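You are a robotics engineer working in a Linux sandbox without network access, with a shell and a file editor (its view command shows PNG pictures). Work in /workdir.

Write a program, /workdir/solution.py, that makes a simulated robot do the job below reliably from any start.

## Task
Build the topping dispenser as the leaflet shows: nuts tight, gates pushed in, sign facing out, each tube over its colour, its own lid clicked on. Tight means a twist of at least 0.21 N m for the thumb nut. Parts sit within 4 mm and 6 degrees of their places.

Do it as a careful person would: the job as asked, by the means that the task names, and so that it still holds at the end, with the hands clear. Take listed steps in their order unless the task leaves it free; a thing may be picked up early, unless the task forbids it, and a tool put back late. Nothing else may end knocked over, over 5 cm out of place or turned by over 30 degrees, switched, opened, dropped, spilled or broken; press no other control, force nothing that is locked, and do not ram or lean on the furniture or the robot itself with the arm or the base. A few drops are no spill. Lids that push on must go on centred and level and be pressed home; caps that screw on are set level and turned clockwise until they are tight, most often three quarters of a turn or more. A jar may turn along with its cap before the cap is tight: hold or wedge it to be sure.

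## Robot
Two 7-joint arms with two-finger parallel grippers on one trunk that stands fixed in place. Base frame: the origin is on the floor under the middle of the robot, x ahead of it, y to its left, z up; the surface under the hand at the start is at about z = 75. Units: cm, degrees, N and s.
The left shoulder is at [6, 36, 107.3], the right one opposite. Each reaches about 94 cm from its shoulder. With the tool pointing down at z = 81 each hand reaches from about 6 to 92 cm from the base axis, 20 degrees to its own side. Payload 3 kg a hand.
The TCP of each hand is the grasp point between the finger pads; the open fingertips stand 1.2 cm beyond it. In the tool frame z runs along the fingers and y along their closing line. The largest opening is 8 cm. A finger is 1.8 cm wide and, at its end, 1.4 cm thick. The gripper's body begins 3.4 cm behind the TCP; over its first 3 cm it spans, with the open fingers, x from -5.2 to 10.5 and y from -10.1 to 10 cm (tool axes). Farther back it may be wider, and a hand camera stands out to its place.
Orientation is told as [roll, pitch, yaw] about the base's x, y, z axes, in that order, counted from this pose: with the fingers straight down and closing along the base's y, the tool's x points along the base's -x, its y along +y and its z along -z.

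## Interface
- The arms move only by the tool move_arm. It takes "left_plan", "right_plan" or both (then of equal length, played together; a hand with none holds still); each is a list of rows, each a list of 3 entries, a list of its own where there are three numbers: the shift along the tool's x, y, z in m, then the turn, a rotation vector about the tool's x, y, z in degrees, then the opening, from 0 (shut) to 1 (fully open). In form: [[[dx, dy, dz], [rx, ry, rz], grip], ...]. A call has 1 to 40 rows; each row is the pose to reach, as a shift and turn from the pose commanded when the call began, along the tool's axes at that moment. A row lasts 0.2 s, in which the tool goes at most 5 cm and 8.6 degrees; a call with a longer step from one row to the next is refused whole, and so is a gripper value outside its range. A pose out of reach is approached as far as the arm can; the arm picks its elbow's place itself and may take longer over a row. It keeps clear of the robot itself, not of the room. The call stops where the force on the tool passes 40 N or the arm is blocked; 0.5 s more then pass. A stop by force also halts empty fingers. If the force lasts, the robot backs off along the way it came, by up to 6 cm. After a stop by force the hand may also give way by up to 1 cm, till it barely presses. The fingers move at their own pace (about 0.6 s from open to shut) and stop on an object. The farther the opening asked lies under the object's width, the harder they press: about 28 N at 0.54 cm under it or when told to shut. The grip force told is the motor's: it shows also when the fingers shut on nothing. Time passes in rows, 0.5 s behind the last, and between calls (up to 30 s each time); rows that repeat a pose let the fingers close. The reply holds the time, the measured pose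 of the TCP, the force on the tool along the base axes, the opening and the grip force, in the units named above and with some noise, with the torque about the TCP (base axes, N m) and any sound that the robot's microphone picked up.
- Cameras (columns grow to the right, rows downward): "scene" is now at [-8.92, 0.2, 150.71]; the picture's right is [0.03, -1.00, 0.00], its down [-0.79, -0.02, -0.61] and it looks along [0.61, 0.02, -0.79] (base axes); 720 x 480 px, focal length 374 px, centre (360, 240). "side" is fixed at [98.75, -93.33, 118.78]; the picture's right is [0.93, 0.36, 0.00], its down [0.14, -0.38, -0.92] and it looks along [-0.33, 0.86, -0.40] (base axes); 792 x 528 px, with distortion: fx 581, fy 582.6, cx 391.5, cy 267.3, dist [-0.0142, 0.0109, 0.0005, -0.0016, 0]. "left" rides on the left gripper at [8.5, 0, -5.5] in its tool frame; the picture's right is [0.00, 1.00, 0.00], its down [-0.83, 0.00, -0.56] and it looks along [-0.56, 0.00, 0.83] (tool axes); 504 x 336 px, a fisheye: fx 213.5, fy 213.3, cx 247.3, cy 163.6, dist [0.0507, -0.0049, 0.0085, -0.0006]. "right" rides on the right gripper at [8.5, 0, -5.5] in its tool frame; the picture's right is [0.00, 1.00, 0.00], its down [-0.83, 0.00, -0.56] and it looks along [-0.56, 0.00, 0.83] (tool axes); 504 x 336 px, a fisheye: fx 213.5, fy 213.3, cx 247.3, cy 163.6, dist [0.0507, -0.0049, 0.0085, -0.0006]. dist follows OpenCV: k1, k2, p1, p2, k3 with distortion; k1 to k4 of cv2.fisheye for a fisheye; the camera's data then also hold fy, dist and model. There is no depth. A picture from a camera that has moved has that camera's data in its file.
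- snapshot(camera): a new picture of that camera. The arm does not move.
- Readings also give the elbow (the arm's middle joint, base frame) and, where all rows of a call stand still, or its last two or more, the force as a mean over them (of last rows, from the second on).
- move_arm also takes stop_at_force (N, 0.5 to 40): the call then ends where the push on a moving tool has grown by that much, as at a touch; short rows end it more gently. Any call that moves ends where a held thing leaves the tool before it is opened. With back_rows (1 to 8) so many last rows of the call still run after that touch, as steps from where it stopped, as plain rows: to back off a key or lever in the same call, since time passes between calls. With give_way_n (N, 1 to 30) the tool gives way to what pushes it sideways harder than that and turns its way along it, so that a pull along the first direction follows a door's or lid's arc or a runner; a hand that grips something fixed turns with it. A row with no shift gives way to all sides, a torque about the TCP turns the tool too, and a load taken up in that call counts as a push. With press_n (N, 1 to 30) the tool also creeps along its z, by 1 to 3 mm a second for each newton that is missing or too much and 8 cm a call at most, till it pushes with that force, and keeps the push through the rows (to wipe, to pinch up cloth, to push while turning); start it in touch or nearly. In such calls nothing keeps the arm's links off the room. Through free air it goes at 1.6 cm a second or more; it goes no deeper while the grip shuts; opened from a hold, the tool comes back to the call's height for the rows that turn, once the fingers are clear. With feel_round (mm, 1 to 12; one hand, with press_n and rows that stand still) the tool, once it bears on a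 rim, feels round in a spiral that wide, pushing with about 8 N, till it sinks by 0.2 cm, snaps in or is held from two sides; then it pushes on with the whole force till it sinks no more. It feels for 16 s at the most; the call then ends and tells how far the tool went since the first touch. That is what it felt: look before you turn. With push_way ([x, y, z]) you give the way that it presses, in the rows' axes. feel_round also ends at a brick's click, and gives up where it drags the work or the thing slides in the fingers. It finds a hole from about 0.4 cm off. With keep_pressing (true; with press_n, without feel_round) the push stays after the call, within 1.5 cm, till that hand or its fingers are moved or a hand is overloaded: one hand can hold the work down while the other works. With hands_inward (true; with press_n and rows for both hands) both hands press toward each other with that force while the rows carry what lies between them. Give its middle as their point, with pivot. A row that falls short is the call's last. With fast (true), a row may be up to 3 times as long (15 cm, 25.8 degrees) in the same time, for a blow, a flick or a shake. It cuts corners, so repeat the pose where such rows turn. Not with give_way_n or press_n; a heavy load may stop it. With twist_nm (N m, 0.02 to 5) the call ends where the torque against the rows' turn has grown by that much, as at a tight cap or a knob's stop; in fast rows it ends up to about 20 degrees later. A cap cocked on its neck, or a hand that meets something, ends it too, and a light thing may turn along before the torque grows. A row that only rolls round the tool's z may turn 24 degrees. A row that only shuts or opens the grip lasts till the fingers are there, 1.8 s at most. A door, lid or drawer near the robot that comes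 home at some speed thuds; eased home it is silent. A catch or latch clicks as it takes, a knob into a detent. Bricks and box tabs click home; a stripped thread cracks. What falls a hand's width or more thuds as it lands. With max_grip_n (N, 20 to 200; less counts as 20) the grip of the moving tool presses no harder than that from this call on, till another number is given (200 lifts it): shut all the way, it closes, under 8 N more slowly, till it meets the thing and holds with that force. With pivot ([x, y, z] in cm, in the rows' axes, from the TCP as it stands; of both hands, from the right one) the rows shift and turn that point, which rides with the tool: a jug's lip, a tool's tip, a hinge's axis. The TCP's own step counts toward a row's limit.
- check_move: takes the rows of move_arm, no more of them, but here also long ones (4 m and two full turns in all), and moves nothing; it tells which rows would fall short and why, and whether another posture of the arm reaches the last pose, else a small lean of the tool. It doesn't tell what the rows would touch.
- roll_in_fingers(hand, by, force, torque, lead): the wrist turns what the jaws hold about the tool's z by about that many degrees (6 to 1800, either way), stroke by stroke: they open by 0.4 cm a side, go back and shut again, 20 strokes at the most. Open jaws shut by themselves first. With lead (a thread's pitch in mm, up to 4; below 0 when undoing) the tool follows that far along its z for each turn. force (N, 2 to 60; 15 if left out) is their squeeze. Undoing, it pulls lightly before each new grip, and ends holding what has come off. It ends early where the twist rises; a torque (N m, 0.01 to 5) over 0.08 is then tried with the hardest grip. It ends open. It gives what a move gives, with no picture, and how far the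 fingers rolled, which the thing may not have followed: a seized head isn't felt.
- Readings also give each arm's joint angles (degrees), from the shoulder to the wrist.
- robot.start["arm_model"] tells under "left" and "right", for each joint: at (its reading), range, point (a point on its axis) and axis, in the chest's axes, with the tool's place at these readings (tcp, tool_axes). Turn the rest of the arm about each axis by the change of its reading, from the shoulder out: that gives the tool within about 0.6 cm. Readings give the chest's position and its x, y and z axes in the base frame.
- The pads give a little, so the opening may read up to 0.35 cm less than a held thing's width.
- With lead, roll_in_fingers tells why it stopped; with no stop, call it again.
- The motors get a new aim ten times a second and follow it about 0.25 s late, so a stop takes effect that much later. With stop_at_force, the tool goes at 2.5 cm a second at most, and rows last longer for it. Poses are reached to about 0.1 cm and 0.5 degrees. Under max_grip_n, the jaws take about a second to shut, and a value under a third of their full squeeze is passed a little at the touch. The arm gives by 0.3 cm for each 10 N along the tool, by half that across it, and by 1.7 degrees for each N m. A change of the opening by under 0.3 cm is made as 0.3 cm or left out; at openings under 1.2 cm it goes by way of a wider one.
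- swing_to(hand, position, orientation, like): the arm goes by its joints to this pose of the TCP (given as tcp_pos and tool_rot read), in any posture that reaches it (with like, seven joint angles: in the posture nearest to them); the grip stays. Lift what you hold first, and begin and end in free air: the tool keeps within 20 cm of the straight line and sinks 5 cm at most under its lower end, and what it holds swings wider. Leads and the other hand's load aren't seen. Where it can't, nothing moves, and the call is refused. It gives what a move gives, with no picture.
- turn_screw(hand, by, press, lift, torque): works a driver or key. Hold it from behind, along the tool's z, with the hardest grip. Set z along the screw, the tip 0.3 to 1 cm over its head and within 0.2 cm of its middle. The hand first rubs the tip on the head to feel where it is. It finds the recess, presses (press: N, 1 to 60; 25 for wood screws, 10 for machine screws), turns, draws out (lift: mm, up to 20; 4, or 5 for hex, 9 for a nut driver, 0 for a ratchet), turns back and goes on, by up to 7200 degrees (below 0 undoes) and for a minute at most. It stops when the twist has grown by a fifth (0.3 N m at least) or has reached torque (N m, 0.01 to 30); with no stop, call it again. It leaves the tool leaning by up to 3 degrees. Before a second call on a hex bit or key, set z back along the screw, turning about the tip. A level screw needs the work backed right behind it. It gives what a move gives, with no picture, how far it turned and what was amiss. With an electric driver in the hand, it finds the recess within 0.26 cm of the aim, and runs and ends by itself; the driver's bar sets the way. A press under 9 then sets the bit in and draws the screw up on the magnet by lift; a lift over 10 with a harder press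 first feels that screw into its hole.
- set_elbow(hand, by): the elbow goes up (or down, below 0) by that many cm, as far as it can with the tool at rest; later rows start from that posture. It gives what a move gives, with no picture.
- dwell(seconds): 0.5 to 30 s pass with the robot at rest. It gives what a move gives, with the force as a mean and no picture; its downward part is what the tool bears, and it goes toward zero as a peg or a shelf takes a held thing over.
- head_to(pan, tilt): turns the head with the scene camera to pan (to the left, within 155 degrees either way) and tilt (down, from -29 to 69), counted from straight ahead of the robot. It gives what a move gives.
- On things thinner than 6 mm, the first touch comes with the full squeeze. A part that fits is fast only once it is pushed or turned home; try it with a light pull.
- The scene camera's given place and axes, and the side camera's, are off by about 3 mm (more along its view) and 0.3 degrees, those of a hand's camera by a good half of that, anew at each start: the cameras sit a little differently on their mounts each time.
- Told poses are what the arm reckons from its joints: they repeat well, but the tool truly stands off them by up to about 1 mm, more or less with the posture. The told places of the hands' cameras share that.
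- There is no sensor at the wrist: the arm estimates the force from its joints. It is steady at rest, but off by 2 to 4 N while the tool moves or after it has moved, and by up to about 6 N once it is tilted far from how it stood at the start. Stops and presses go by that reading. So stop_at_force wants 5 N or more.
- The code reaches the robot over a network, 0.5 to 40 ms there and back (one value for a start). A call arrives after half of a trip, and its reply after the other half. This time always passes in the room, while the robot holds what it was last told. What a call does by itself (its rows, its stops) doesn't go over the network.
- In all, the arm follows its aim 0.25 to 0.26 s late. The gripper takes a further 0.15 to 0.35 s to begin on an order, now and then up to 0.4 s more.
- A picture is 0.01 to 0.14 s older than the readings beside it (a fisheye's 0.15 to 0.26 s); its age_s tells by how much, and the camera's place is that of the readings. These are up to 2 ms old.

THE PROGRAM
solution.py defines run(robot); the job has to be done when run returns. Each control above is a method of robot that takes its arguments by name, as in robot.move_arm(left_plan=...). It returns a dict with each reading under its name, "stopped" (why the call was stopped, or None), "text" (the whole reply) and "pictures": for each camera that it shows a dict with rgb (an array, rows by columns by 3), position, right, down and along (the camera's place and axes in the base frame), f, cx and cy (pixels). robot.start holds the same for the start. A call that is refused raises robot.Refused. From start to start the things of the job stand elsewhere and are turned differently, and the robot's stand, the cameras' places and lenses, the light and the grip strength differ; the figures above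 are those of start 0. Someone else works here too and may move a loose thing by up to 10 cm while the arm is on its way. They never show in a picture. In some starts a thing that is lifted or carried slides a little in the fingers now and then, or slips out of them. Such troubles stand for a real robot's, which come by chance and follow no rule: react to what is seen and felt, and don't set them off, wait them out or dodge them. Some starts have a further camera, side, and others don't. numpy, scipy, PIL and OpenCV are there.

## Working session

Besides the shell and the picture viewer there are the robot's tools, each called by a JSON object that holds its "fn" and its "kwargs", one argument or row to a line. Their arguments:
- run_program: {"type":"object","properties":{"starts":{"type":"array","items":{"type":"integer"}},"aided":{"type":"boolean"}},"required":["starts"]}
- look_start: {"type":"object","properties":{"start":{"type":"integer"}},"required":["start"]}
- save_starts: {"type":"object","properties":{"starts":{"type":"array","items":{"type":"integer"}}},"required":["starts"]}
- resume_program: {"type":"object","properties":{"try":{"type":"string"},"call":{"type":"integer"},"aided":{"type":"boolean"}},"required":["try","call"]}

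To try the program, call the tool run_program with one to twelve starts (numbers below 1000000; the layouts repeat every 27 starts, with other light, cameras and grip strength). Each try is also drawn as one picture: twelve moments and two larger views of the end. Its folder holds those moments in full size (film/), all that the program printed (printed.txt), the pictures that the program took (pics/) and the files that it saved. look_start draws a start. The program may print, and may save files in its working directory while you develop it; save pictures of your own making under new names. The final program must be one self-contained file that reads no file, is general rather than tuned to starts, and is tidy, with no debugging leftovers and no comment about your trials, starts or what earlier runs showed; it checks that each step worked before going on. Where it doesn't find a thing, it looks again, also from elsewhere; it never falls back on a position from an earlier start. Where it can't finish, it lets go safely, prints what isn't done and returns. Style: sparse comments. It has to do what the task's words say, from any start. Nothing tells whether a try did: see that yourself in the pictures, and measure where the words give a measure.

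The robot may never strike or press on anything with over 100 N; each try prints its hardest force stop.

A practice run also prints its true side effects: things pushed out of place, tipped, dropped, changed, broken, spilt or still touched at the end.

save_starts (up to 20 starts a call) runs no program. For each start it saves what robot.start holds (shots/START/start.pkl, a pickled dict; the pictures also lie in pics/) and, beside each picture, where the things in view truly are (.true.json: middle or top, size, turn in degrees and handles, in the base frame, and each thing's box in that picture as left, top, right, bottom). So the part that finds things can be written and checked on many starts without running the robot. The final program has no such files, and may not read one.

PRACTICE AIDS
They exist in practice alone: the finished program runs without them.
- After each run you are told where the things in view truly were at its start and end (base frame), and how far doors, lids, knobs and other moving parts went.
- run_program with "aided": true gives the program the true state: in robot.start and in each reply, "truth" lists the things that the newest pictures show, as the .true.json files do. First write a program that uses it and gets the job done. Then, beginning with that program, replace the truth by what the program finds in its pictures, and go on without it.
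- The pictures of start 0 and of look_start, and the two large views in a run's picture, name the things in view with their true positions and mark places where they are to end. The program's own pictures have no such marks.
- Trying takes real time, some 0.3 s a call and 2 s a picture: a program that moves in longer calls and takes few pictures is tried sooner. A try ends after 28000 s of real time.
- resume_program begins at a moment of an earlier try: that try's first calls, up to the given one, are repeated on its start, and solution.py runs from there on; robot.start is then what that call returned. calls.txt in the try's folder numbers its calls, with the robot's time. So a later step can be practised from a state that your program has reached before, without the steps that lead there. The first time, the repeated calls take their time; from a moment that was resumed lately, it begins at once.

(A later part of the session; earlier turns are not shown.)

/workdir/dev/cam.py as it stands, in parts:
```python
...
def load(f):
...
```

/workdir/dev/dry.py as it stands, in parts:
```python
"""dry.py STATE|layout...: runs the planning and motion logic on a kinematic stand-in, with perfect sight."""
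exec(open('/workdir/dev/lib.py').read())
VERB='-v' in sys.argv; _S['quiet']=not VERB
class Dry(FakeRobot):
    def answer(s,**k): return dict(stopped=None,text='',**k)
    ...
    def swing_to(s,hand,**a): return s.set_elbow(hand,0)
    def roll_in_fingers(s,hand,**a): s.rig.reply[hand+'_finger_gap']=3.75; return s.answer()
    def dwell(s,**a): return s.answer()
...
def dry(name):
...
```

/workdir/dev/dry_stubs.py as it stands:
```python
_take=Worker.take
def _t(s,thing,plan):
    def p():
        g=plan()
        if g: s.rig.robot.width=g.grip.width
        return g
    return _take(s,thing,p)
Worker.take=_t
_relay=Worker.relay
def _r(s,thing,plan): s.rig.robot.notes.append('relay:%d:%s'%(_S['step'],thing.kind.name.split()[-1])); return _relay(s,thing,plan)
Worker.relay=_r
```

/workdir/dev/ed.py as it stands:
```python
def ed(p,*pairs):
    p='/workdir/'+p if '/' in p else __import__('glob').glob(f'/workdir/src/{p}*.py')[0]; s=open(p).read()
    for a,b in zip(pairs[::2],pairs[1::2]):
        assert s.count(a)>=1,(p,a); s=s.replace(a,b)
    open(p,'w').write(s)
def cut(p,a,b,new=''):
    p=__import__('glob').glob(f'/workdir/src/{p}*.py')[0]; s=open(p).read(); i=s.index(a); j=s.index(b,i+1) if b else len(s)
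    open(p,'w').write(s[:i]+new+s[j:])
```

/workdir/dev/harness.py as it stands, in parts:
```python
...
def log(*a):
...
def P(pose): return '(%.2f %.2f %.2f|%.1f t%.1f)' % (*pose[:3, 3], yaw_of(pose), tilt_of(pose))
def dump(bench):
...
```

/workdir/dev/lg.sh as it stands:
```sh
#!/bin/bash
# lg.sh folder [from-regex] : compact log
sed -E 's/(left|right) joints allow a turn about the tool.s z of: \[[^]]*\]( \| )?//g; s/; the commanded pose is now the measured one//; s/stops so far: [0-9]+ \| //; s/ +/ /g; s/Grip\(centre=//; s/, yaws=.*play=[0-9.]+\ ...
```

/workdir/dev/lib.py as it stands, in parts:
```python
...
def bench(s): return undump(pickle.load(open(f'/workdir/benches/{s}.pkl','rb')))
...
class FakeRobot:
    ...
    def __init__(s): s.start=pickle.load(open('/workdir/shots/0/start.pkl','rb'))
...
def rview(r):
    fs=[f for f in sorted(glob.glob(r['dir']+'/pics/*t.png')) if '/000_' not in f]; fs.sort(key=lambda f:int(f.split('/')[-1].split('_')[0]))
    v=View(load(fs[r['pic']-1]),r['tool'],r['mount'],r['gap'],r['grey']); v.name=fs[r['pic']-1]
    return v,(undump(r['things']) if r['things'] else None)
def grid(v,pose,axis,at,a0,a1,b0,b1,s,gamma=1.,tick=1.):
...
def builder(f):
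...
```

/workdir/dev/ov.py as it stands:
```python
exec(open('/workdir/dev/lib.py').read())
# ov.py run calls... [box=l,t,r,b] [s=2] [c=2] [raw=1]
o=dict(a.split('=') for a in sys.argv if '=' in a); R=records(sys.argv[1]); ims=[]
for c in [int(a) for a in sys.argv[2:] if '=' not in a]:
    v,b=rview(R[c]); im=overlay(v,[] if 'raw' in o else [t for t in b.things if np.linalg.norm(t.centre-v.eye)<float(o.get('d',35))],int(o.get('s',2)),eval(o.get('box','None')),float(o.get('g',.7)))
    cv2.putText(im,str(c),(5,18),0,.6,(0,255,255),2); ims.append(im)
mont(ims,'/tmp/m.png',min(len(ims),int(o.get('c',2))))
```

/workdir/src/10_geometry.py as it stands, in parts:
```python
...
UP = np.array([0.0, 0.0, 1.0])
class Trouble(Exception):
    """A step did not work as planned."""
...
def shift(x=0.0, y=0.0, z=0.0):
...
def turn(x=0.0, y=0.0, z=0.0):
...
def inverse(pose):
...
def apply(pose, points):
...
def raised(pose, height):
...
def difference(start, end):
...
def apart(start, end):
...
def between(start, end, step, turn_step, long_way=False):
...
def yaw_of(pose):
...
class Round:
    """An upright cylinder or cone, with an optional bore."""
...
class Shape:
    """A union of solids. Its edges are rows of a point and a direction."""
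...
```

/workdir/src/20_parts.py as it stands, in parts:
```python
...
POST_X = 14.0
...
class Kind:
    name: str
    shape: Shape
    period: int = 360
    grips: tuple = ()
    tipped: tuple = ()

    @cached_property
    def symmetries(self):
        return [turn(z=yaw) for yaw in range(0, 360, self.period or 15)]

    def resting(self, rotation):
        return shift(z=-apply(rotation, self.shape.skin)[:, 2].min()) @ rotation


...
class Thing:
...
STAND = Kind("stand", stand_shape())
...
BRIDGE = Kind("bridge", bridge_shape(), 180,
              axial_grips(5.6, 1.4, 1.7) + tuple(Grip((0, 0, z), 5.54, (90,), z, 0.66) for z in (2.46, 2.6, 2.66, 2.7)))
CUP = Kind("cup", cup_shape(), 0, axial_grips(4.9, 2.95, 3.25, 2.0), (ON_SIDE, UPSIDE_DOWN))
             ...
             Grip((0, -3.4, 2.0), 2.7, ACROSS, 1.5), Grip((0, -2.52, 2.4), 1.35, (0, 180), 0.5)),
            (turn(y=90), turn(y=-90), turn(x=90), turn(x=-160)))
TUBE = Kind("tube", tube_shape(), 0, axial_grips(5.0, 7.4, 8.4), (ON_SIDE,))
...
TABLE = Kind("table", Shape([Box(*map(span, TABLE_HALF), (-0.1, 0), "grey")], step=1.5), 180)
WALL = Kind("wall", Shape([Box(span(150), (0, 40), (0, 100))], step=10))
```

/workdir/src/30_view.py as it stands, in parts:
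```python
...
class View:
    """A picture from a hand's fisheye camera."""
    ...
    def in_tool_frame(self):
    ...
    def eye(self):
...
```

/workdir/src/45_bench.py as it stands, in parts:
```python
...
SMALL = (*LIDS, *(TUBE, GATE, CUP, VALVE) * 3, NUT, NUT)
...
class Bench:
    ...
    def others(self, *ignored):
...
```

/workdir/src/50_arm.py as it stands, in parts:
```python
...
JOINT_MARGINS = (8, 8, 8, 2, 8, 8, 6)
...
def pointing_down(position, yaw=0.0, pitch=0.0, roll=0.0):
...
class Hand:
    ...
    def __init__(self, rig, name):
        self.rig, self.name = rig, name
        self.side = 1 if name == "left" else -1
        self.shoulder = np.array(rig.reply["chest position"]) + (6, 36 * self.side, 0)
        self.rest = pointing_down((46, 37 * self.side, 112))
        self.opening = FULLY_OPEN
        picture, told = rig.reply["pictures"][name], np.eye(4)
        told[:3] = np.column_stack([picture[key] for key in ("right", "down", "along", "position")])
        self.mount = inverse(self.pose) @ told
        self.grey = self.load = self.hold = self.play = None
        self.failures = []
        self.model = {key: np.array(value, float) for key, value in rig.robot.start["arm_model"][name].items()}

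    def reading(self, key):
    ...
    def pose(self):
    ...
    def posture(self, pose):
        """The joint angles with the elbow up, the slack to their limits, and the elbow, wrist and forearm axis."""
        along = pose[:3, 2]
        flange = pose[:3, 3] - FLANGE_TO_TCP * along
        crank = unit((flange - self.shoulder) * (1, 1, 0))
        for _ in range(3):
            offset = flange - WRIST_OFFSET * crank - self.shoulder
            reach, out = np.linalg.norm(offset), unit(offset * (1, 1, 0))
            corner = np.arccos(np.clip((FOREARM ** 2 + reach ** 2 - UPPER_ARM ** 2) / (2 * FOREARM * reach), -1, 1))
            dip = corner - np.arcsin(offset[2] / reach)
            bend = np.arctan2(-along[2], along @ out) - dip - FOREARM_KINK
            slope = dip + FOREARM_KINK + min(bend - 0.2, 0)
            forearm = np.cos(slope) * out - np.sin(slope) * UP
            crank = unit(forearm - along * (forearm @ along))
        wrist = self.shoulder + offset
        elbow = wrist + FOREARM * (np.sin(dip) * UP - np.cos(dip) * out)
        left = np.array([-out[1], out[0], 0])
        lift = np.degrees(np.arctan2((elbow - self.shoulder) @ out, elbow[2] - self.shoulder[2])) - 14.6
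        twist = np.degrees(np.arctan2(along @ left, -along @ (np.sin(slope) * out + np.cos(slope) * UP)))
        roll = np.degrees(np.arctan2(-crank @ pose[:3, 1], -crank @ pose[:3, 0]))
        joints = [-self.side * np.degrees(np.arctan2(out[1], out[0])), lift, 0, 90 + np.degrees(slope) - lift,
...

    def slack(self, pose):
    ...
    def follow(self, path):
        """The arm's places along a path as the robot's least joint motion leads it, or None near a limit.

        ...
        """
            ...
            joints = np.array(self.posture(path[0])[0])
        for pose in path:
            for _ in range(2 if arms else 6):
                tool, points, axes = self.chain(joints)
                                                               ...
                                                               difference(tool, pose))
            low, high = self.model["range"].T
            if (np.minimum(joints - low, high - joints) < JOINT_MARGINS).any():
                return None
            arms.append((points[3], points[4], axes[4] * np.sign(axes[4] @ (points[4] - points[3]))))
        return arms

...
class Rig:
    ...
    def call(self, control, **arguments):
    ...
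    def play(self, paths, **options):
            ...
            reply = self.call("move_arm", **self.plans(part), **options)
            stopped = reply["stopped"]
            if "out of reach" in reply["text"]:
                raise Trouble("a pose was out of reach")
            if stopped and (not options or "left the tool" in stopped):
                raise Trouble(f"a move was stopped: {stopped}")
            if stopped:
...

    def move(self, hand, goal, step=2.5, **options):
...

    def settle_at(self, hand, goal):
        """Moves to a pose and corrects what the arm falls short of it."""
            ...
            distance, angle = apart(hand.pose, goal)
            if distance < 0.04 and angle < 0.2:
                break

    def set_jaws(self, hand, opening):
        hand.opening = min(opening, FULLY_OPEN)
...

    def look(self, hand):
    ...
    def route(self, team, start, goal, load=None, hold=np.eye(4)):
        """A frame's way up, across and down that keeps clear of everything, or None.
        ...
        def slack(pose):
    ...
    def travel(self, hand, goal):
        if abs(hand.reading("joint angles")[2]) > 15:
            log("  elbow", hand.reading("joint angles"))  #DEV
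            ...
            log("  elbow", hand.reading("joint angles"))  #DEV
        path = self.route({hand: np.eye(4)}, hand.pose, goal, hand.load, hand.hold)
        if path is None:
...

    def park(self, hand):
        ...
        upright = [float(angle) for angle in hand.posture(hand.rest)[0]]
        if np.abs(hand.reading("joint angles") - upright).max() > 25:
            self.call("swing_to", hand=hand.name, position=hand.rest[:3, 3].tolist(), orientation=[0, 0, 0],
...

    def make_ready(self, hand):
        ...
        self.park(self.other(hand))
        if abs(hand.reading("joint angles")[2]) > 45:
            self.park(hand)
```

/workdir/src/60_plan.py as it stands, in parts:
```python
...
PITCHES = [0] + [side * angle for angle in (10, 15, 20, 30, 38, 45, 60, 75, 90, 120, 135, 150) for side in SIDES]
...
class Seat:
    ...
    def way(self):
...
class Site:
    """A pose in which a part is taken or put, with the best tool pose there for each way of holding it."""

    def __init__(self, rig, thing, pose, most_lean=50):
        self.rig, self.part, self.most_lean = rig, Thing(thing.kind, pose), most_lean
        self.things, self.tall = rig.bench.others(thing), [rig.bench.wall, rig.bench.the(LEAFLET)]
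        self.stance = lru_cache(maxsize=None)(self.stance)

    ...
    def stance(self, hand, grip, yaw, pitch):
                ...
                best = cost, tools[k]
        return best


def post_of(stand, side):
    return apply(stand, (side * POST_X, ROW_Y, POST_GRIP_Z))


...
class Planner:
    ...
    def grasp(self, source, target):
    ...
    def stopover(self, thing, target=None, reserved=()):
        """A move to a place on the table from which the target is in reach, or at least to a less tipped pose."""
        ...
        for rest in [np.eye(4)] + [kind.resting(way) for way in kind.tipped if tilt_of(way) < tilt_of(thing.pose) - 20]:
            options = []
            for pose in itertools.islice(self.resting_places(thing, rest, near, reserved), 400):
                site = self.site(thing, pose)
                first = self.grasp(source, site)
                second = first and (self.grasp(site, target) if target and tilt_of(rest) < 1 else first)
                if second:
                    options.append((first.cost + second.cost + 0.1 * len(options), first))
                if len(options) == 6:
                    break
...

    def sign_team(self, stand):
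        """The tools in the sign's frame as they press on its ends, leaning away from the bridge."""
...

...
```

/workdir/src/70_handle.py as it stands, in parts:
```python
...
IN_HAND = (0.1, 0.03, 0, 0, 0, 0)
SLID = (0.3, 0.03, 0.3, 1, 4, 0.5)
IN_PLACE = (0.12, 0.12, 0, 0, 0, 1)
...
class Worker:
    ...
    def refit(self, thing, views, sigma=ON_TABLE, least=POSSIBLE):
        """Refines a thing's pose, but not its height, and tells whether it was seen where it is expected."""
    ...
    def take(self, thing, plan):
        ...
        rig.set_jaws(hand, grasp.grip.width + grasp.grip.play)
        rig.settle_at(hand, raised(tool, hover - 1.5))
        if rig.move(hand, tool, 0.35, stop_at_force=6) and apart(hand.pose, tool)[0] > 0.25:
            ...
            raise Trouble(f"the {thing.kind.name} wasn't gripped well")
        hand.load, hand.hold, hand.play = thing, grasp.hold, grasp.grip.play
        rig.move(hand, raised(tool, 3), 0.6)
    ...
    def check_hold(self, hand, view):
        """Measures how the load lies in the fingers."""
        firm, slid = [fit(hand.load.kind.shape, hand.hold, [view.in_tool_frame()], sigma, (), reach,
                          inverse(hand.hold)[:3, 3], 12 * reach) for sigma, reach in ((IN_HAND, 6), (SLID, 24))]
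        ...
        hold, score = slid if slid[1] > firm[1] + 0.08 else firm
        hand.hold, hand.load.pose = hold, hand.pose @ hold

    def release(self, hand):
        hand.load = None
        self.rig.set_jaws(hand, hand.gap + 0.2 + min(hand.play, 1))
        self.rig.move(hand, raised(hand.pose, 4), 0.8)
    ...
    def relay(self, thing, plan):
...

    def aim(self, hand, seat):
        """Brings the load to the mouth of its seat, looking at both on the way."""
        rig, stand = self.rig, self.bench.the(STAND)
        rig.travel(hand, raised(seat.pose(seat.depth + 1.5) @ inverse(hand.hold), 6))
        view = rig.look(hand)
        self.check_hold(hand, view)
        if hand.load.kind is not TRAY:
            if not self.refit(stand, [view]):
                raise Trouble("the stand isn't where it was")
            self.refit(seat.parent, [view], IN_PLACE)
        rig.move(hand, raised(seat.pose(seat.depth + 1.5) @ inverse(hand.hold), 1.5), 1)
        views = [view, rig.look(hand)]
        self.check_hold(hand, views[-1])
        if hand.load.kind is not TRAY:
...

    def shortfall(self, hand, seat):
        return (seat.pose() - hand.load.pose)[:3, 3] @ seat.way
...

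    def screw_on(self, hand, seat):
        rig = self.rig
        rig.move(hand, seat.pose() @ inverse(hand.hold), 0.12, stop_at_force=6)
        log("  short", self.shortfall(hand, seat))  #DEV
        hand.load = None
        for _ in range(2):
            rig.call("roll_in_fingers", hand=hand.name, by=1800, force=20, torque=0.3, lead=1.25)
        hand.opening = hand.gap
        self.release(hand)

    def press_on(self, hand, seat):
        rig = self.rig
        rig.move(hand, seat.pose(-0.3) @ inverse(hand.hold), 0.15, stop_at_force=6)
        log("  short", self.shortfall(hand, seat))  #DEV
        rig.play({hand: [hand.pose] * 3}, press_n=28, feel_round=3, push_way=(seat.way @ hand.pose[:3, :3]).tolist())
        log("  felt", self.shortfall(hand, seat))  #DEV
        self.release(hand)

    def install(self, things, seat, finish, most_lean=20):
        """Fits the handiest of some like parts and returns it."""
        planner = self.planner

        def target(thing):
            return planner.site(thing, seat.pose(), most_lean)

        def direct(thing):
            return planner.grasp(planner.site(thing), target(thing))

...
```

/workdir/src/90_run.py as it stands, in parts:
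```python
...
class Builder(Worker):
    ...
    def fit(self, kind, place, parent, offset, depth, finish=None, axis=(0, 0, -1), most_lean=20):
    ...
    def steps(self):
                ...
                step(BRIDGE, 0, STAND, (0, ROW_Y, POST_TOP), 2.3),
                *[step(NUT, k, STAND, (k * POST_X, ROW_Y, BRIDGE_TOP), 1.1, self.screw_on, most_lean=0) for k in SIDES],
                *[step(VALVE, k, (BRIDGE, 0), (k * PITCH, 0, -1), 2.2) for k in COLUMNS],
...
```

View /tmp/m.png

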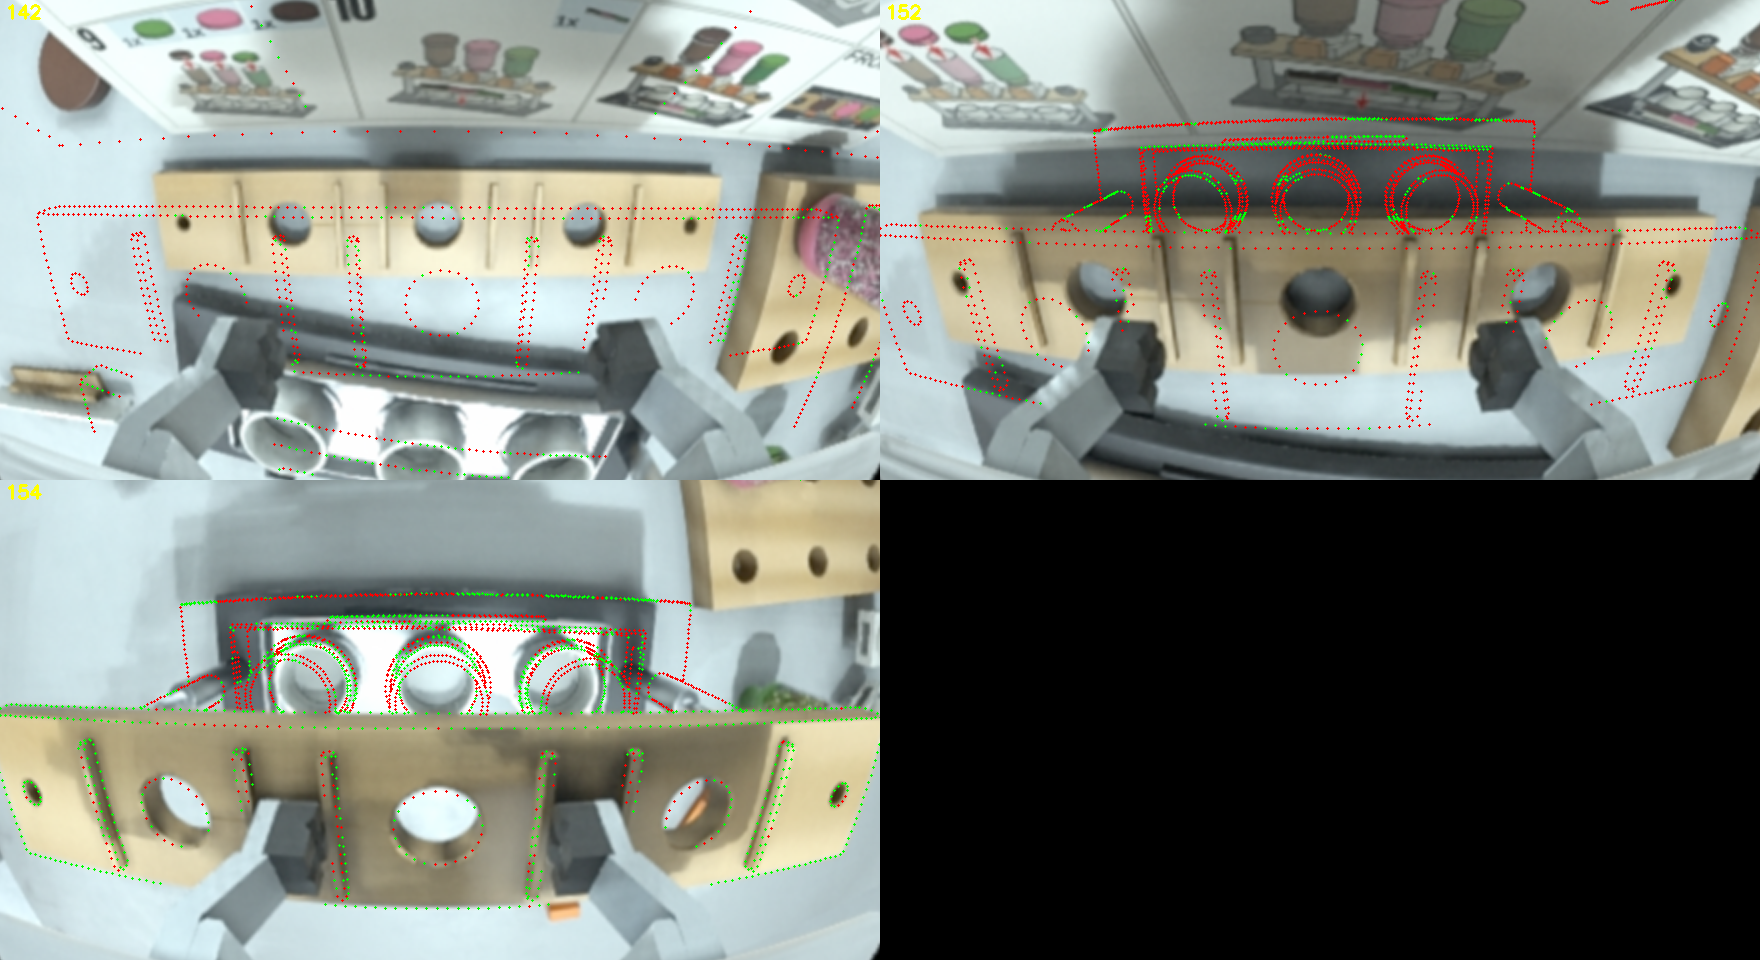

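```bash
cd /workdir && ls runs/021_start10/pics | head -4; cat > /tmp/e.py <<'EOF'
exec(open('/workdir/dev/ed.py').read())
s=open('dev/lib.py').read(); i=s.index("    fs=[f for f in sorted(glob.glob(r['dir']"); j=s.index("    return v,(undump")
open('dev/lib.py','w').write(s[:i]+"    f=r['dir']+'/pics/%03d_%s.png'%(r['call'],r['hand']); v=View(load(f),r['tool'],r['mount'],r['gap'],r['grey']); v.name=f\n"+s[j:])
cut('70','    def aim(self','    def shortfall','''    def aim(self, hand, seat):
        """Brings the load to the mouth of its seat, looking at both on the way."""
        rig, views = self.rig, []
        for go, height in ((rig.travel, 6), (rig.move, 1.5)):
            go(hand, raised(seat.pose(seat.depth + 1.5) @ inverse(hand.hold), height))
            views.append(rig.look(hand))
            self.check_hold(hand, views[-1])
            if seat.parent.kind is not STAND and not self.refit(seat.parent, views, IN_PLACE):
                raise Trouble(f"the {seat.parent.kind.name} isn't where it was")
        rig.move(hand, seat.pose(seat.depth + 0.8) @ inverse(hand.hold), 0.5)
        rig.settle_at(hand, seat.pose(seat.depth + 0.4) @ inverse(hand.hold))

''')
ed('50','''            if distance < 0.04 and angle < 0.2:''','''            log("   settle", difference(goal, hand.pose))  #DEV
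            if distance < 0.03 and angle < 0.15:''')
EOF
python /tmp/e.py; cat > /tmp/t5.py <<'EOF'
exec(open('/workdir/dev/lib.py').read())
a=pickle.load(open('runs/016_start10/state_01.pkl','rb')); s=pickle.load(open('runs/019_start10/state_05.pkl','rb'))
k=[r[0] for r in a['things']].index('stand'); print(P(a['things'][k][1])); s['things'][k]=a['things'][k]; pickle.dump(s,open('runs/019_start10/state_05.pkl','wb'))
EOF
python /tmp/t5.py; python build.py runs/019_start10/state_05.pkl 7
```

```text
164_right.json
164_right.png
168_left.json
168_left.png
(63.22 7.34 75.00|79.9 t0.0)
1851 lines
```

{"fn": "resume_program", "kwargs": {
  "try": "019_start10",
  "call": 136
}}

```text
start 10: the program ran to its end; ended at 663 s after 123 calls; force stops 0; side effects: none; picture: runs/022_start10/film.png
truly, at the start (base frame, cm): dispenser stand middle [63.2, 7.4, 80.9], turned 80.0 degrees; crumb tray middle [82.8, -14.1, 75.8], turned -119.0 degrees; dispenser bridge middle [50.0, 8.4, 75.8], turned 90.0 degrees; topping sign middle [65.3, -22.8, 76.9], turned 98.0 degrees; topping cup middle [59.7, -37.4, 76.6], turned -138.0 degrees; valve body middle [72.6, 47.6, 77.7], turned -49.0 degrees; slide gate middle [80.0, 28.8, 76.3], turned -125.0 degrees; chocolate chip tube middle [49.7, 60.7, 79.6], turned 16.0 degrees; topping cup middle [55.2, -18.7, 76.6], turned 55.0 degrees; valve body middle [57.8, 57.2, 77.7], turned 177.0 degrees; slide gate middle [37.8, 46.6, 76.3], turned -149.0 degrees; sprinkle tube middle [50.0, 31.2, 80.3], turned 90.0 degrees; topping cup middle [52.5, -27.6, 76.6], turned 173.0 degrees; valve body middle [65.1, 48.1, 77.7], turned -3.0 degrees; slide gate middle [82.9, 15.4, 76.3], turned 87.0 degrees; pistachio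 tube middle [69.7, 33.9, 79.6], turned -69.0 degrees
truly, at the end (base frame, cm): dispenser stand middle [63.2, 7.4, 80.9], turned 80.0 degrees; crumb tray middle [62.6, 7.5, 77.4], turned -100.0 degrees; dispenser bridge middle [62.5, 7.4, 85.2], turned 80.0 degrees; topping sign middle [65.3, -22.8, 76.9], turned 98.0 degrees; topping cup middle [61.2, 0.1, 78.6], turned -91.0 degrees; valve body middle [72.6, 47.6, 77.7], turned -49.0 degrees; slide gate middle [80.0, 28.8, 76.3], turned -125.0 degrees; chocolate chip tube middle [49.7, 60.7, 79.6], turned 16.0 degrees; topping cup middle [62.6, 7.6, 78.6], turned 59.0 degrees; valve body middle [57.8, 57.2, 77.7], turned 177.0 degrees; slide gate middle [37.8, 46.6, 76.3], turned -149.0 degrees; sprinkle tube middle [50.0, 31.2, 80.3], turned 90.0 degrees; topping cup middle [63.9, 15.1, 78.6], turned 102.0 degrees; valve body middle [65.1, 48.1, 77.7], turned -3.0 degrees; slide gate middle [82.9, 15.4, 76.3], turned 87.0 degrees; pistachio tube middle [69.7, 33.9, 79.6], turned -69.0 degrees
 set_jaws
    self.play({hand: [hand.pose] * 3})
    ~~~~~~~~~^^^^^^^^^^^^^^^^^^^^^^^^^
  File "solution.py", line 1124, in play
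    raise Trouble("a move would bring a joint to its limit")
<run_path>.Trouble: a move would bring a joint to its limit
```

```bash
cd /workdir && W=420 dev/lg.sh runs/022_start10 | grep '^\[' | grep -v 'refit \(cup\|.* lid\)\|elbow'
```

```text
[136] STEP 5 bridge
[136] take bridge (49.99 8.39 75.00|90.0) left (0, 0, 2.7), width=5.54 lean 20 5.13
[140] refit bridge (49.96 8.39 75.00|90.2) [-.04 0 0 0 0 .18] .53
[142] refit bridge (50.01 8.39 75.00|90.0) [ .05 0 0 0 0 -.16] .56
[144] settle [-.03 .01 .01 0 .1 -.19]
[145] settle [ .07 .02 -.01 .1 -.4 .37]
[146] settle [-.05 0 -.01 0 .1 -.19]
[147] {'saf': 6} left [49.99, 8.42, 77.65] F [-2.3, 1.7, 2.6] gap 6.19 
[148] settle [ .02 -.07 .01 0 .2 .41]
[149] settle [ .01 .03 .05 .09 -.3 -.13]
[150] settle [-.01 .04 -.06 0 .2 -.09]
[151] gripped 5.66 36.8 [-1.8 1.7 1.2] [-.02 .04 -.06 0 .1 -.19]
[154] hold [.01 .01] .61 [-.05 -.01 .08 .05 .07 -.17] .65 gap 5.63
[156] hold [0 .] .63 [-.05 -.02 .07 0 .14 -.2 ] .67 gap 5.63
[158] settle [-.07 -.01 -.01 .02 .1 -.01]
[159] settle [ .02 .03 -.06 .02 .1 -.01]
[160] settle [ .03 .03 .01 .02 .1 -.01]
[161] {'saf': 7} left [62.55, 7.45, 87.04] F [-1.7, 1.2, 3.3] gap 5.63 
[161] short -.06
[164] seated [ 0 -.1 -.1 .44 .9 .16] .61
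[164] STEP 6 thumb nut
[164] take thumb nut (85.87 35.41 75.00|0.0) left (0, 0, 1.6), width=2.95 lean 10 1.40
[166] refit slide gate (79.99 28.86 75.00|-125.3) [ .04 .07 0 0 0 -.32] .53
[166] refit thumb nut (85.93 35.48 75.00|0.0) [.06 .07 0 0 0 0 ] .57
[168] refit slide gate (80.02 28.84 75.00|-126.0) [ .03 -.01 0 0 0 -.7 ] .47
[168] refit thumb nut (85.95 35.45 75.00|0.0) [ .02 -.02 0 0 0 0 ] .67
[170] settle [ .01 .05 -.03 .2 .1 -.27]
[171] settle [ .01 -.06 -.02 -.3 .1 .34]
[172] settle [-.1 -.01 -.03 .29 -.3 -.16]
[173] {'saf': 6} left [86.03, 35.46, 76.61] F [-.4, -2.3, -.1] gap 4.59 
[174] settle [-.01 -.06 .06 .2 .3 -.07]
[175] settle [-.05 .1 -.03 -.1 0 .17]
[176] settle [ .06 -.04 -.05 -.1 0 .17]
[177] gripped 2.91 37.0 [-1.8 -2.8 -2.8] [ .04 -.04 -.01 -.1 0 .17]
[180] hold [ .05 0 ] .73 [ .05 0 .01 .06 .28 0 ] .74 gap 2.91
[181] {'saf': 6} left [81.15, 37.91, 77.11] F [.0, -1.6, -1.7] gap 2.91 
[182] {'saf': 6} left [81.17, 37.88, 76.59] F [-.9, -.2, 2.3] gap 2.91 
[184] take thumb nut (81.08 37.88 75.00|0.0) left (0, 0, 1.95), width=2.95 lean 0 1.16
[186] refit slide gate (80.00 28.81 75.00|-125.7) [-.02 -.03 0 0 0 .39] .56
[186] refit tube (69.71 34.08 75.00|0.0) [.08 .2 0 0 0 .01] .35
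[186] refit thumb nut (80.99 37.86 75.00|0.0) [-.09 -.02 0 0 0 0 ] .56
[188] refit slide gate (80.06 28.76 75.00|-126.4) [ .06 -.06 0 0 0 -.73] .55
[188] refit tube (69.73 33.88 75.00|0.0) [.1 .01 0 0 0 0 ] .56
[188] refit thumb nut (81.09 37.87 75.00|-.0) [ .09 .01 0 0 0 -.01] .65
[190] settle [-.01 .05 .04 .12 .07 .1 ]
[191] settle [-.01 -.06 -.06 -.41 .01 .1 ]
[192] settle [-.04 .07 .02 .19 -.46 .1 ]
[193] {'saf': 6} left [81.12, 37.89, 77.01] F [.6, -.6, -.6] gap 4.59 
[194] settle [ .04 -.09 -.07 .03 .51 .1 ]
[195] settle [-.08 .06 .05 .1 -.03 .1 ]
[196] settle [ 0 .05 -.08 -.34 -.12 .1 ]
[197] gripped 2.91 37.0 [-.7 -1.3 -.6] [ 0 .01 0 -.44 -.09 .1 ]
[200] hold [.03 0 ] .69 [-.16 .01 .13 -.16 -.42 0 ] .76 gap 2.91
[202] hold [0 .] .69 [-.18 .01 .13 -.16 -.33 0 ] .75 gap 2.91
[204] settle [ .01 -.05 .01 -.07 .19 -.21]
[205] settle [0 .02 -.04 -.06 -.13 .29]
[206] settle [ .06 .07 .1 -.06 -.13 -.31]
[207] {'saf': 6} left [60.08, -6.36, 88.27] F [-.1, -.8, .7] gap 2.91 TOUCH
[207] short .72
[208] roll_in_fingers {'hand': 'left', 'by': 1800, 'force': 20, 'torque': .3, 'lead': 1.25} left [60.02, -6.28, 87.99] F [-.5, -1.3, -.8] gap 4.54 fingers rolled: 1080.0 | strokes: 7
[209] roll_in_fingers {'hand': 'left', 'by': 1800, 'force': 20, 'torque': .3, 'lead': 1.25} left [59.99, -6.26, 87.72] F [-.7, .4, -.2] gap 4.59 fingers rolled: 900.0 | strokes: 6
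[212] seated [-.11 .16 -.08 .27 .21 0 ] .67
[212] STEP 7 thumb nut
[212] take thumb nut (77.29 2.32 75.00|0.0) left (0, 0, 1.6), width=2.95 lean 10 1.52
[216] refit thumb nut (77.30 2.35 75.00|0.0) [.01 .03 0 0 0 .01] .57
[218] refit thumb nut (77.35 2.35 75.00|0.0) [ .05 0 0 0 0 0 ] .69
[220] settle [ .04 .03 -.09 .07 .07 .09]
[221] settle [-.04 -.08 .04 .07 .07 -.41]
[222] settle [-.04 .09 0 .14 -.42 .06]
[223] {'saf': 6} left [77.39, 2.37, 76.59] F [-2.9, .0, -.6] gap 4.59 
[224] settle [ .04 .02 -.01 .07 .07 .09]
[225] settle [-.05 -.12 0 .07 .07 .09]
[226] settle [-.05 .07 -.02 -.28 0 -.24]
[227] gripped 2.91 36.9 [-1.8 -1.4 -.7] [-.04 .07 -.02 -.28 0 -.24]
[230] hold [ 0 -.] .72 [-.04 0 .03 -.11 .49 .01] .75 gap 2.91
[231] {'saf': 6} left [78.04, 7.86, 77.03] F [-2.1, -.4, .6] gap 2.91 
[232] {'saf': 6} left [78.13, 7.86, 76.61] F [-3.1, -1.2, 3.0] gap 2.91 
[234] take thumb nut (78.05 7.88 75.00|0.0) left (0, 0, 1.95), width=2.95 lean 0 1.12
[236] refit slide gate (82.82 15.43 75.00|86.4) [ .01 .03 0 0 0 -.35] .57
[236] refit thumb nut (78.15 7.87 75.00|0.0) [ .1 -.01 0 0 0 .01] .52
[238] refit slide gate (82.78 15.43 75.00|86.3) [-.04 0 0 0 0 -.17] .56
[238] refit thumb nut (78.14 7.88 75.00|0.0) [-.02 0 0 0 0 0 ] .66
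[240] settle [ .08 .08 -.02 -.12 .19 .29]
[241] settle [-.03 -.03 -.02 .43 -.25 -.21]
[242] settle [-.02 -.01 -.04 -.21 .24 -.21]
[243] {'saf': 6} left [78.14, 7.85, 77.0] F [-1.6, -.1, .0] gap 4.59 
[244] settle [-.02 0 -.06 .19 .12 -.01]
[245] settle [ .03 .01 .09 .14 .04 -.01]
[246] settle [ .03 -.06 .02 -.36 -.02 -.01]
[247] gripped 2.91 36.7 [.7 1.1 0 ] [ .02 -.06 .01 -.36 -.02 -.01]
[250] hold [ .02 0 ] .64 [-.23 .01 .18 -.16 -.21 0 ] .77 gap 2.91
[252] hold [ 0 -.] .76 [-.01 0 .01 -.01 -.12 0 ] .76 gap 2.91
[254] settle [-.02 -.06 -.01 .11 -.03 .09]
[255] settle [-.02 .08 -.01 .11 -.03 -.31]
[256] settle [0 0 -.03 -.39 -.1 .09]
[257] {'saf': 6} left [64.99, 21.35, 88.62] F [-1.6, -1.0, .0] gap 2.91 TOUCH
[257] short .89
[258] roll_in_fingers {'hand': 'left', 'by': 1800, 'force': 20, 'torque': .3, 'lead': 1.25} left [64.91, 21.31, 88.46] F [-1.5, .1, -.7] gap 4.59 fingers rolled: 1070.0 | strokes: 7
[259] roll_in_fingers {'hand': 'left', 'by': 1800, 'force': 20, 'torque': .3, 'lead': 1.25} left [64.91, 21.28, 88.19] F [-1.1, -.5, -.5] gap 4.51 fingers rolled: 900.0 | strokes: 6
[259] Traceback (most recent call last):
[259] end; cpu 15.61
```

```bash
cd /workdir && cat > /tmp/e.py <<'EOF'
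s=open('dev/lib.py').read(); i=s.index("    f=r['dir']+'/pics/%03d"); j=s.index("; v=View(load(f),r['tool']")
open('dev/lib.py','w').write(s[:i]+"""    fs=sorted(glob.glob(r['dir']+'/pics/*t.png'),key=lambda f:int(f.split('/')[-1].split('_')[0]))[r['pic']-1:r['pic']+2]
    f=min(fs,key=lambda f:np.linalg.norm(json.load(open(f[:-3]+'json'))['position']-(r['tool']@r['mount'])[:3,3]))"""+s[j:])
EOF
python /tmp/e.py; grep roll_in runs/022_start10/log.txt | cut -c1-700 | head -1; sed -n 205,211p runs/022_start10/calls.txt; ls runs/022_start10/film; python dev/ov.py 022_start10 202 212 box=150,90,350,280 s=4 c=2
```

```text
[208 184s]     roll_in_fingers {'hand': 'left', 'by': 1800, 'force': 20, 'torque': 0.3, 'lead': 1.25} left [60.02, -6.28, 87.99] F [-0.5, -1.3, -0.8] T [0.06, -0.12, 0.07] gap 4.54 fingers rolled: 1080.0 | strokes: 7
205 322.4 s move_arm
206 323.1 s move_arm
207 325.4 s move_arm
208 391.2 s roll_in_fingers
209 455.8 s roll_in_fingers
210 457.3 s move_arm
211 459.5 s move_arm
00_226s.png
01_239s.png
02_253s.png
03_283s.png
04_300s.png
05_318s.png
06_391s.png
07_456s.png
08_481s.png
09_599s.png
10_663s.png
11_663s.png
```

View /tmp/m.png

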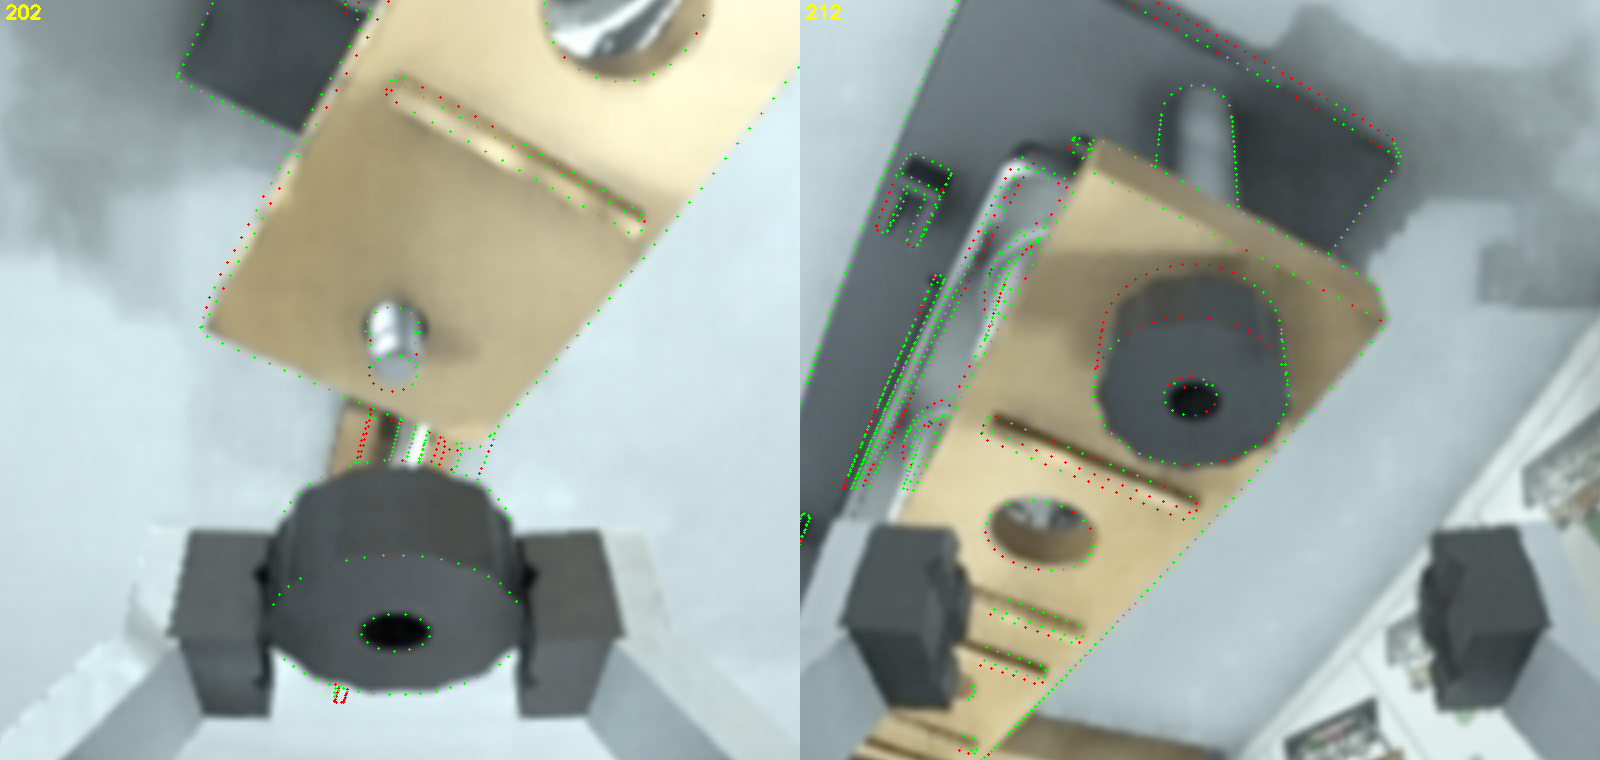

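```bash
cd /workdir && sed -i "s/; __name__='x'//" /tmp/t5.py && python /tmp/t5.py 2>&1 | tail -12
```

```text
019_start10/state_05 ok calls 116 rows 660 23s relay:6:nut relay:7:nut 
(61.20 -0.02 83.40|79.9 t0.0)
(62.53 7.46 83.40|79.9 t0.0)
(0, -2.9, 2.0) 90 0.57 2.40 [2.34] valve body 0.45
(0, -2.9, 2.0) 270 0.16 2.40 [2.34] valve body 0.45
(0, -3.4, 2.0) 90 0.57 0.00 [2.43] valve body 1.95
(0, -3.4, 2.0) 270 0.16 0.00 [2.43] valve body 1.95
(0, -2.52, 2.4) 0 1.44 inf [1.5] valve body -0.49
(0, -2.52, 2.4) 180 0.30 inf [1.5] valve body -0.49
(63.87 14.94 83.40|79.9 t0.0)
```

```bash
cd /workdir && cat > /tmp/e.py <<'EOF'
exec(open('/workdir/dev/ed.py').read())
ed('50','''        for pose in path:
            for _ in range(2 if arms else 6):''','''        low, high = self.model["range"].T
        margins = np.minimum(JOINT_MARGINS, np.minimum(joints - low, high - joints) - 1.5).clip(-0.5)
        for pose in path:
            for _ in range(2 if arms else 6):''',
'''            low, high = self.model["range"].T
            if (np.minimum(joints - low, high - joints) < JOINT_MARGINS).any():''','''            if (np.minimum(joints - low, high - joints) < margins).any():''',
'''        self.grey = self.load = self.hold = self.play = None
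''','''        self.grey = self.load = self.hold = self.grip = None
''',
'''            stopped = reply["stopped"]
''','''            stopped = reply["stopped"]
            for hand in paths:
                if hand.load and hand.gap < 0.35 * hand.grip.width:
                    raise Trouble(f"the {hand.load.kind.name} has slipped out")
''','''if stopped and (not options or "left the tool" in stopped):''','''if stopped and not options:''')
cut('50','    def settle_at(self','    def set_jaws','''    def settle_at(self, hand, goal, points=((0, 0, 0),), way=UP):
        """Moves to a pose, and again till some points in the tool frame are on their lines along the way."""
        for tolerance in (0.05, 0.05, 0.06, 0.07, 0.08, 0.1):
            self.move(hand, goal)
            error = np.linalg.norm(np.cross(apply(hand.pose, points) - apply(goal, points), way), axis=1).max()
            if error < tolerance:
                break
        if tolerance > 0.07: log("   settle", tolerance, error)  #DEV

''')
ed('60','''    def __init__(self, rig, thing, pose, most_lean=50):''','''    def __init__(self, rig, thing, pose, most_lean=50, ignored=()):''','rig.bench.others(thing), [rig','rig.bench.others(thing, *ignored), [rig',
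'''    def sign_team(self''','''    def crowders(self, thing):
        """The fewest loose neighbours that have to go before a thing can be taken."""
        loose = [other for other in self.bench.others(thing) if other.kind in SMALL and not other.parent]
        near = sorted(loose, key=lambda other: np.linalg.norm(other.centre - thing.centre) - other.kind.shape.radius)
        groups = (group for count in range(4) for group in itertools.combinations(near[:5], count))
        return next((group for group in groups if Site(self.rig, thing, thing.pose, 50, group).open()), ())

    def sign_team(self''',
'''def post_of(stand''','''    def open(self):
        return any(self.stance(hand, grip, yaw, pitch)[1] is not None for pitch in PITCHES
                   for grip in self.part.kind.grips for hand in self.rig.hands for yaw in grip.yaws)


def post_of(stand''','''        return best


    def open''','''        return best

    def open''')
ed('70','hand.load, hand.hold, hand.play = thing, grasp.hold, grasp.grip.play','hand.load, hand.hold, hand.grip = thing, inverse(hand.pose) @ tool @ grasp.hold, grasp.grip','min(hand.play, 1)','min(hand.grip.play, 1)',
'rig.settle_at(hand, raised(tool, hover - 1.5))','rig.move(hand, raised(tool, hover - 1.5))',
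'''        rig.settle_at(hand, seat.pose(seat.depth + 0.4) @ inverse(hand.hold))
''','''        rig.settle_at(hand, seat.pose(seat.depth + 0.4) @ inverse(hand.hold),
                      apply(hand.hold, hand.load.kind.leads), seat.way)
''',
'''        for _ in range(3):
            if not direct(thing):
                self.relay(thing, lambda: planner.stopover(thing, target(thing)))
''','''        if not grasps[thing]:
            for other in planner.crowders(thing):
                self.relay(other, lambda: planner.stopover(other, reserved=[Thing(ELBOW_ROOM, shift(*thing.centre))]))
        for _ in range(3):
            if not direct(thing):
                self.relay(thing, lambda: planner.stopover(thing, target(thing)))
''','SLID = (0.3, 0.03, 0.3, 1, 4, 0.5)','SUNK = (0, 0.03, 0.3, 0, 4, 0)\nSLID = (0.3, 0.03, 0.3, 1, 4, 0.5)')
ed('70','inverse(hand.pose) @ tool @ grasp.hold','grasp.hold')
cut('70','        firm, slid = [fit','        hand.hold, hand.load.pose','''        options = []
        for sigma, reach, doubt in ((IN_HAND, 6, 0), (SUNK, 24, 0.1), (SLID, 24, 0.17)):
            hold, score = fit(hand.load.kind.shape, hand.hold, [view.in_tool_frame()], sigma, (), reach,
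                              inverse(hand.hold)[:3, 3], 12 * reach)
            options.append((score - (doubt or min(apart(hand.hold, hold)[0] ** 2 * 4, 0.12)), hold))
        hold = max(options, key=lambda option: option[0])[1]
        log("  hold", difference(hand.hold, options[0][1])[:2], options[0][0], *([] if hold is options[0][1] else [x for s, h in options[1:] for x in ("SLID", difference(hand.hold, h), s)]), "gap", hand.gap)  #DEV
''')
cut('70','    def screw_on(self','    def install','''    def screw_on(self, hand, seat):
        rig = self.rig
        rig.move(hand, seat.pose() @ inverse(hand.hold), 0.12, stop_at_force=6)
        short = self.shortfall(hand, seat)
        log("  short", self.shortfall(hand, seat))  #DEV
        hand.load = None
        rig.set_jaws(hand, hand.gap + 1.4)
        rig.settle_at(hand, pointing_down(apply(seat.pose(short), (0, 0, 1.8)), yaw_of(hand.pose) + 180))
        for _ in range(5):
            reply = rig.call("roll_in_fingers", hand=hand.name, by=1800, force=20, torque=0.3, lead=1.25)
            if "twist" in reply["text"] or reply["stopped"]:
                break
        log({k: v for k, v in reply.items() if not k.startswith(("left", "right", "text", "chest"))})  #DEV
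        hand.opening = hand.gap
        rig.move(hand, hand.pose @ turn(z=hand.side * np.clip(hand.reading("joint angles")[6] + 45, -40, 40) * SIGN7))
        self.release(hand)

    def press_on(self, hand, seat):
        rig = self.rig
        rig.move(hand, seat.pose(-0.3) @ inverse(hand.hold), 0.15, stop_at_force=6)
        log("  short", self.shortfall(hand, seat))  #DEV
        rig.move(hand, seat.pose(-1.3) @ inverse(hand.hold), 0.1, stop_at_force=24)
        log("  pressed", self.shortfall(hand, seat))  #DEV
        rig.move(hand, seat.pose() @ inverse(hand.hold))
        self.release(hand)

''')
ed('70',' * SIGN7','','turn(z=hand.side * np.clip','turn(z=-hand.side * np.clip')
ed('20','    tipped: tuple = ()\n','    tipped: tuple = ()\n    leads: tuple = ((0, 0, 0),)\n','for z in (2.46, 2.6, 2.66, 2.7)))','for z in (2.46, 2.6, 2.66, 2.7)),\n              leads=((-POST_X, 0, 0), (POST_X, 0, 0)))','turn(x=90), turn(x=-160)))','turn(x=90), turn(x=-160)), ((-1.4, 3.2, 0), (1.4, 3.2, 0)))',
'WALL = Kind(','ELBOW_ROOM = Kind("room for a hand", Shape([Round((-5, 10), 11)], step=3))\nWALL = Kind(')
ed('90','self.screw_on, most_lean=0)','self.screw_on)')
ed('dev/dry.py',"=3.75; return s.answer()","=3.75; return dict(stopped='twist',text='twist')")
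EOF
python /tmp/e.py; python - <<'EOF'
exec(open('/workdir/dev/lib.py').read())
B=builder('022_start10/state_07')
for h in B.rig.hands: print(h.name,h.posture(h.rest)[0][6],h.posture(h.rest@turn(z=10))[0][6],h.model['range'].tolist())
EOF
python dev/dry.py 022_start10/state_07
```

```text
left -1.446411092459016 -11.446411092459016 [[-164.0, 164.0], [-99.0, 99.0], [-164.0, 164.0], [6.0, 174.0], [-164.0, 164.0], [-33.0, 179.0], [-209.0, 119.0]]
right -1.4177810970445819 8.582218902955418 [[-164.0, 164.0], [-99.0, 99.0], [-164.0, 164.0], [6.0, 174.0], [-164.0, 164.0], [-33.0, 179.0], [-209.0, 119.0]]
022_start10/state_07 FAIL 7 thumb nut: the left hand has no free way [install _t take make_ready park travel] calls 0 rows 0 5s  
```

```bash
cd /workdir && sed -i 's/turn(z=-hand.side \* np.clip/turn(z=hand.side * np.clip/' src/70_handle.py && python - <<'EOF'
exec(open('/workdir/dev/lib.py').read())
B=builder('022_start10/state_07'); rig=B.rig; h=rig.hands[0]
print(h.reading('joint angles'),np.array(h.posture(h.pose)[0]),h.slack(h.pose),P(h.pose))
up=between(h.pose,raised(h.pose,10),2.6,7)
for lw in(0,1):
    path=[h.pose]+up+between(up[-1],h.rest,3.8,7.5,lw); print([round(h.slack(p),1) for p in path][::3], [bool(h.follow(path[:k])) for k in range(1,len(path),3)])
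EOF
grep -h "elbow \[" runs/022_start10/log.txt | cut -c1-100
```

```text
[   0.4   44.1   47.1   92.8  -37.1   59.1 -191.4] [  38.21   32.81    0.     94.64   -0.79   52.05 -211.7 ] -3.1753846013615004 (59.94 -6.28 91.66|-70.4 t179.2)
[np.float64(-3.2), np.float64(-3.2), np.float64(-5.3), np.float64(1.6), np.float64(8.8), np.float64(16.0), np.float64(16.0)] [True, True, False, False, False, False, False]
[np.float64(-3.2), np.float64(-3.2), np.float64(0.2), np.float64(5.2), np.float64(10.2), np.float64(15.1), np.float64(15.8), np.float64(15.8), np.float64(15.8), np.float64(15.9), np.float64(15.9), np.float64(15.9), np.float64(16.0)] [True, True, True, True, True, True, True, True, True, True, True, True, True]
[137 5s]   elbow [ 18.7 -29.2 -17.8 139.1  -8.7  69.3   5.8]
[138 6s]   elbow [ 18.7 -29.3 -17.8 139.1  -8.7  69.3   5.8]
[212 275s]   elbow [   0.4   44.1   47.1   92.8  -37.1   59.1 -191.4]
[213 280s]   elbow [  19.6   35.2   22.    94.4  -16.3   53.  -202.7]
```

```bash
cd /workdir && cat > /tmp/e.py <<'EOF'
exec(open('/workdir/dev/ed.py').read())
cut('50','        if abs(hand.reading("joint angles")[2]) > 15:','        path = self.route({hand: np.eye(4)}')
ed('50','upright).max() > 25','upright).max() > 15','[2]) > 45:','[2]) > 25:')
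cut('70','            if "twist" in reply','        self.release(hand)','''            log({k: v for k, v in reply.items() if not k.startswith(("left", "right", "text", "chest", "head"))}, hand.reading("joint angles"), hand.reading("elbow"))  #DEV
            hand.opening = hand.gap
            rig.move(hand, hand.pose @ turn(z=hand.side * np.clip(hand.reading("joint angles")[6] + 45, -90, 90)))
            if "twist" in reply["text"] or reply["stopped"]:
                break
            rig.call("set_elbow", hand=hand.name, by=15)
''')
EOF
python /tmp/e.py; python dev/dry.py 022_start10/state_06;  python build.py runs/022_start10/state_06.pkl 13
```

```text
022_start10/state_06 ok calls 268 rows 1705 38s relay:12:gate relay:13:tube relay:17:lid 
1882 lines
```

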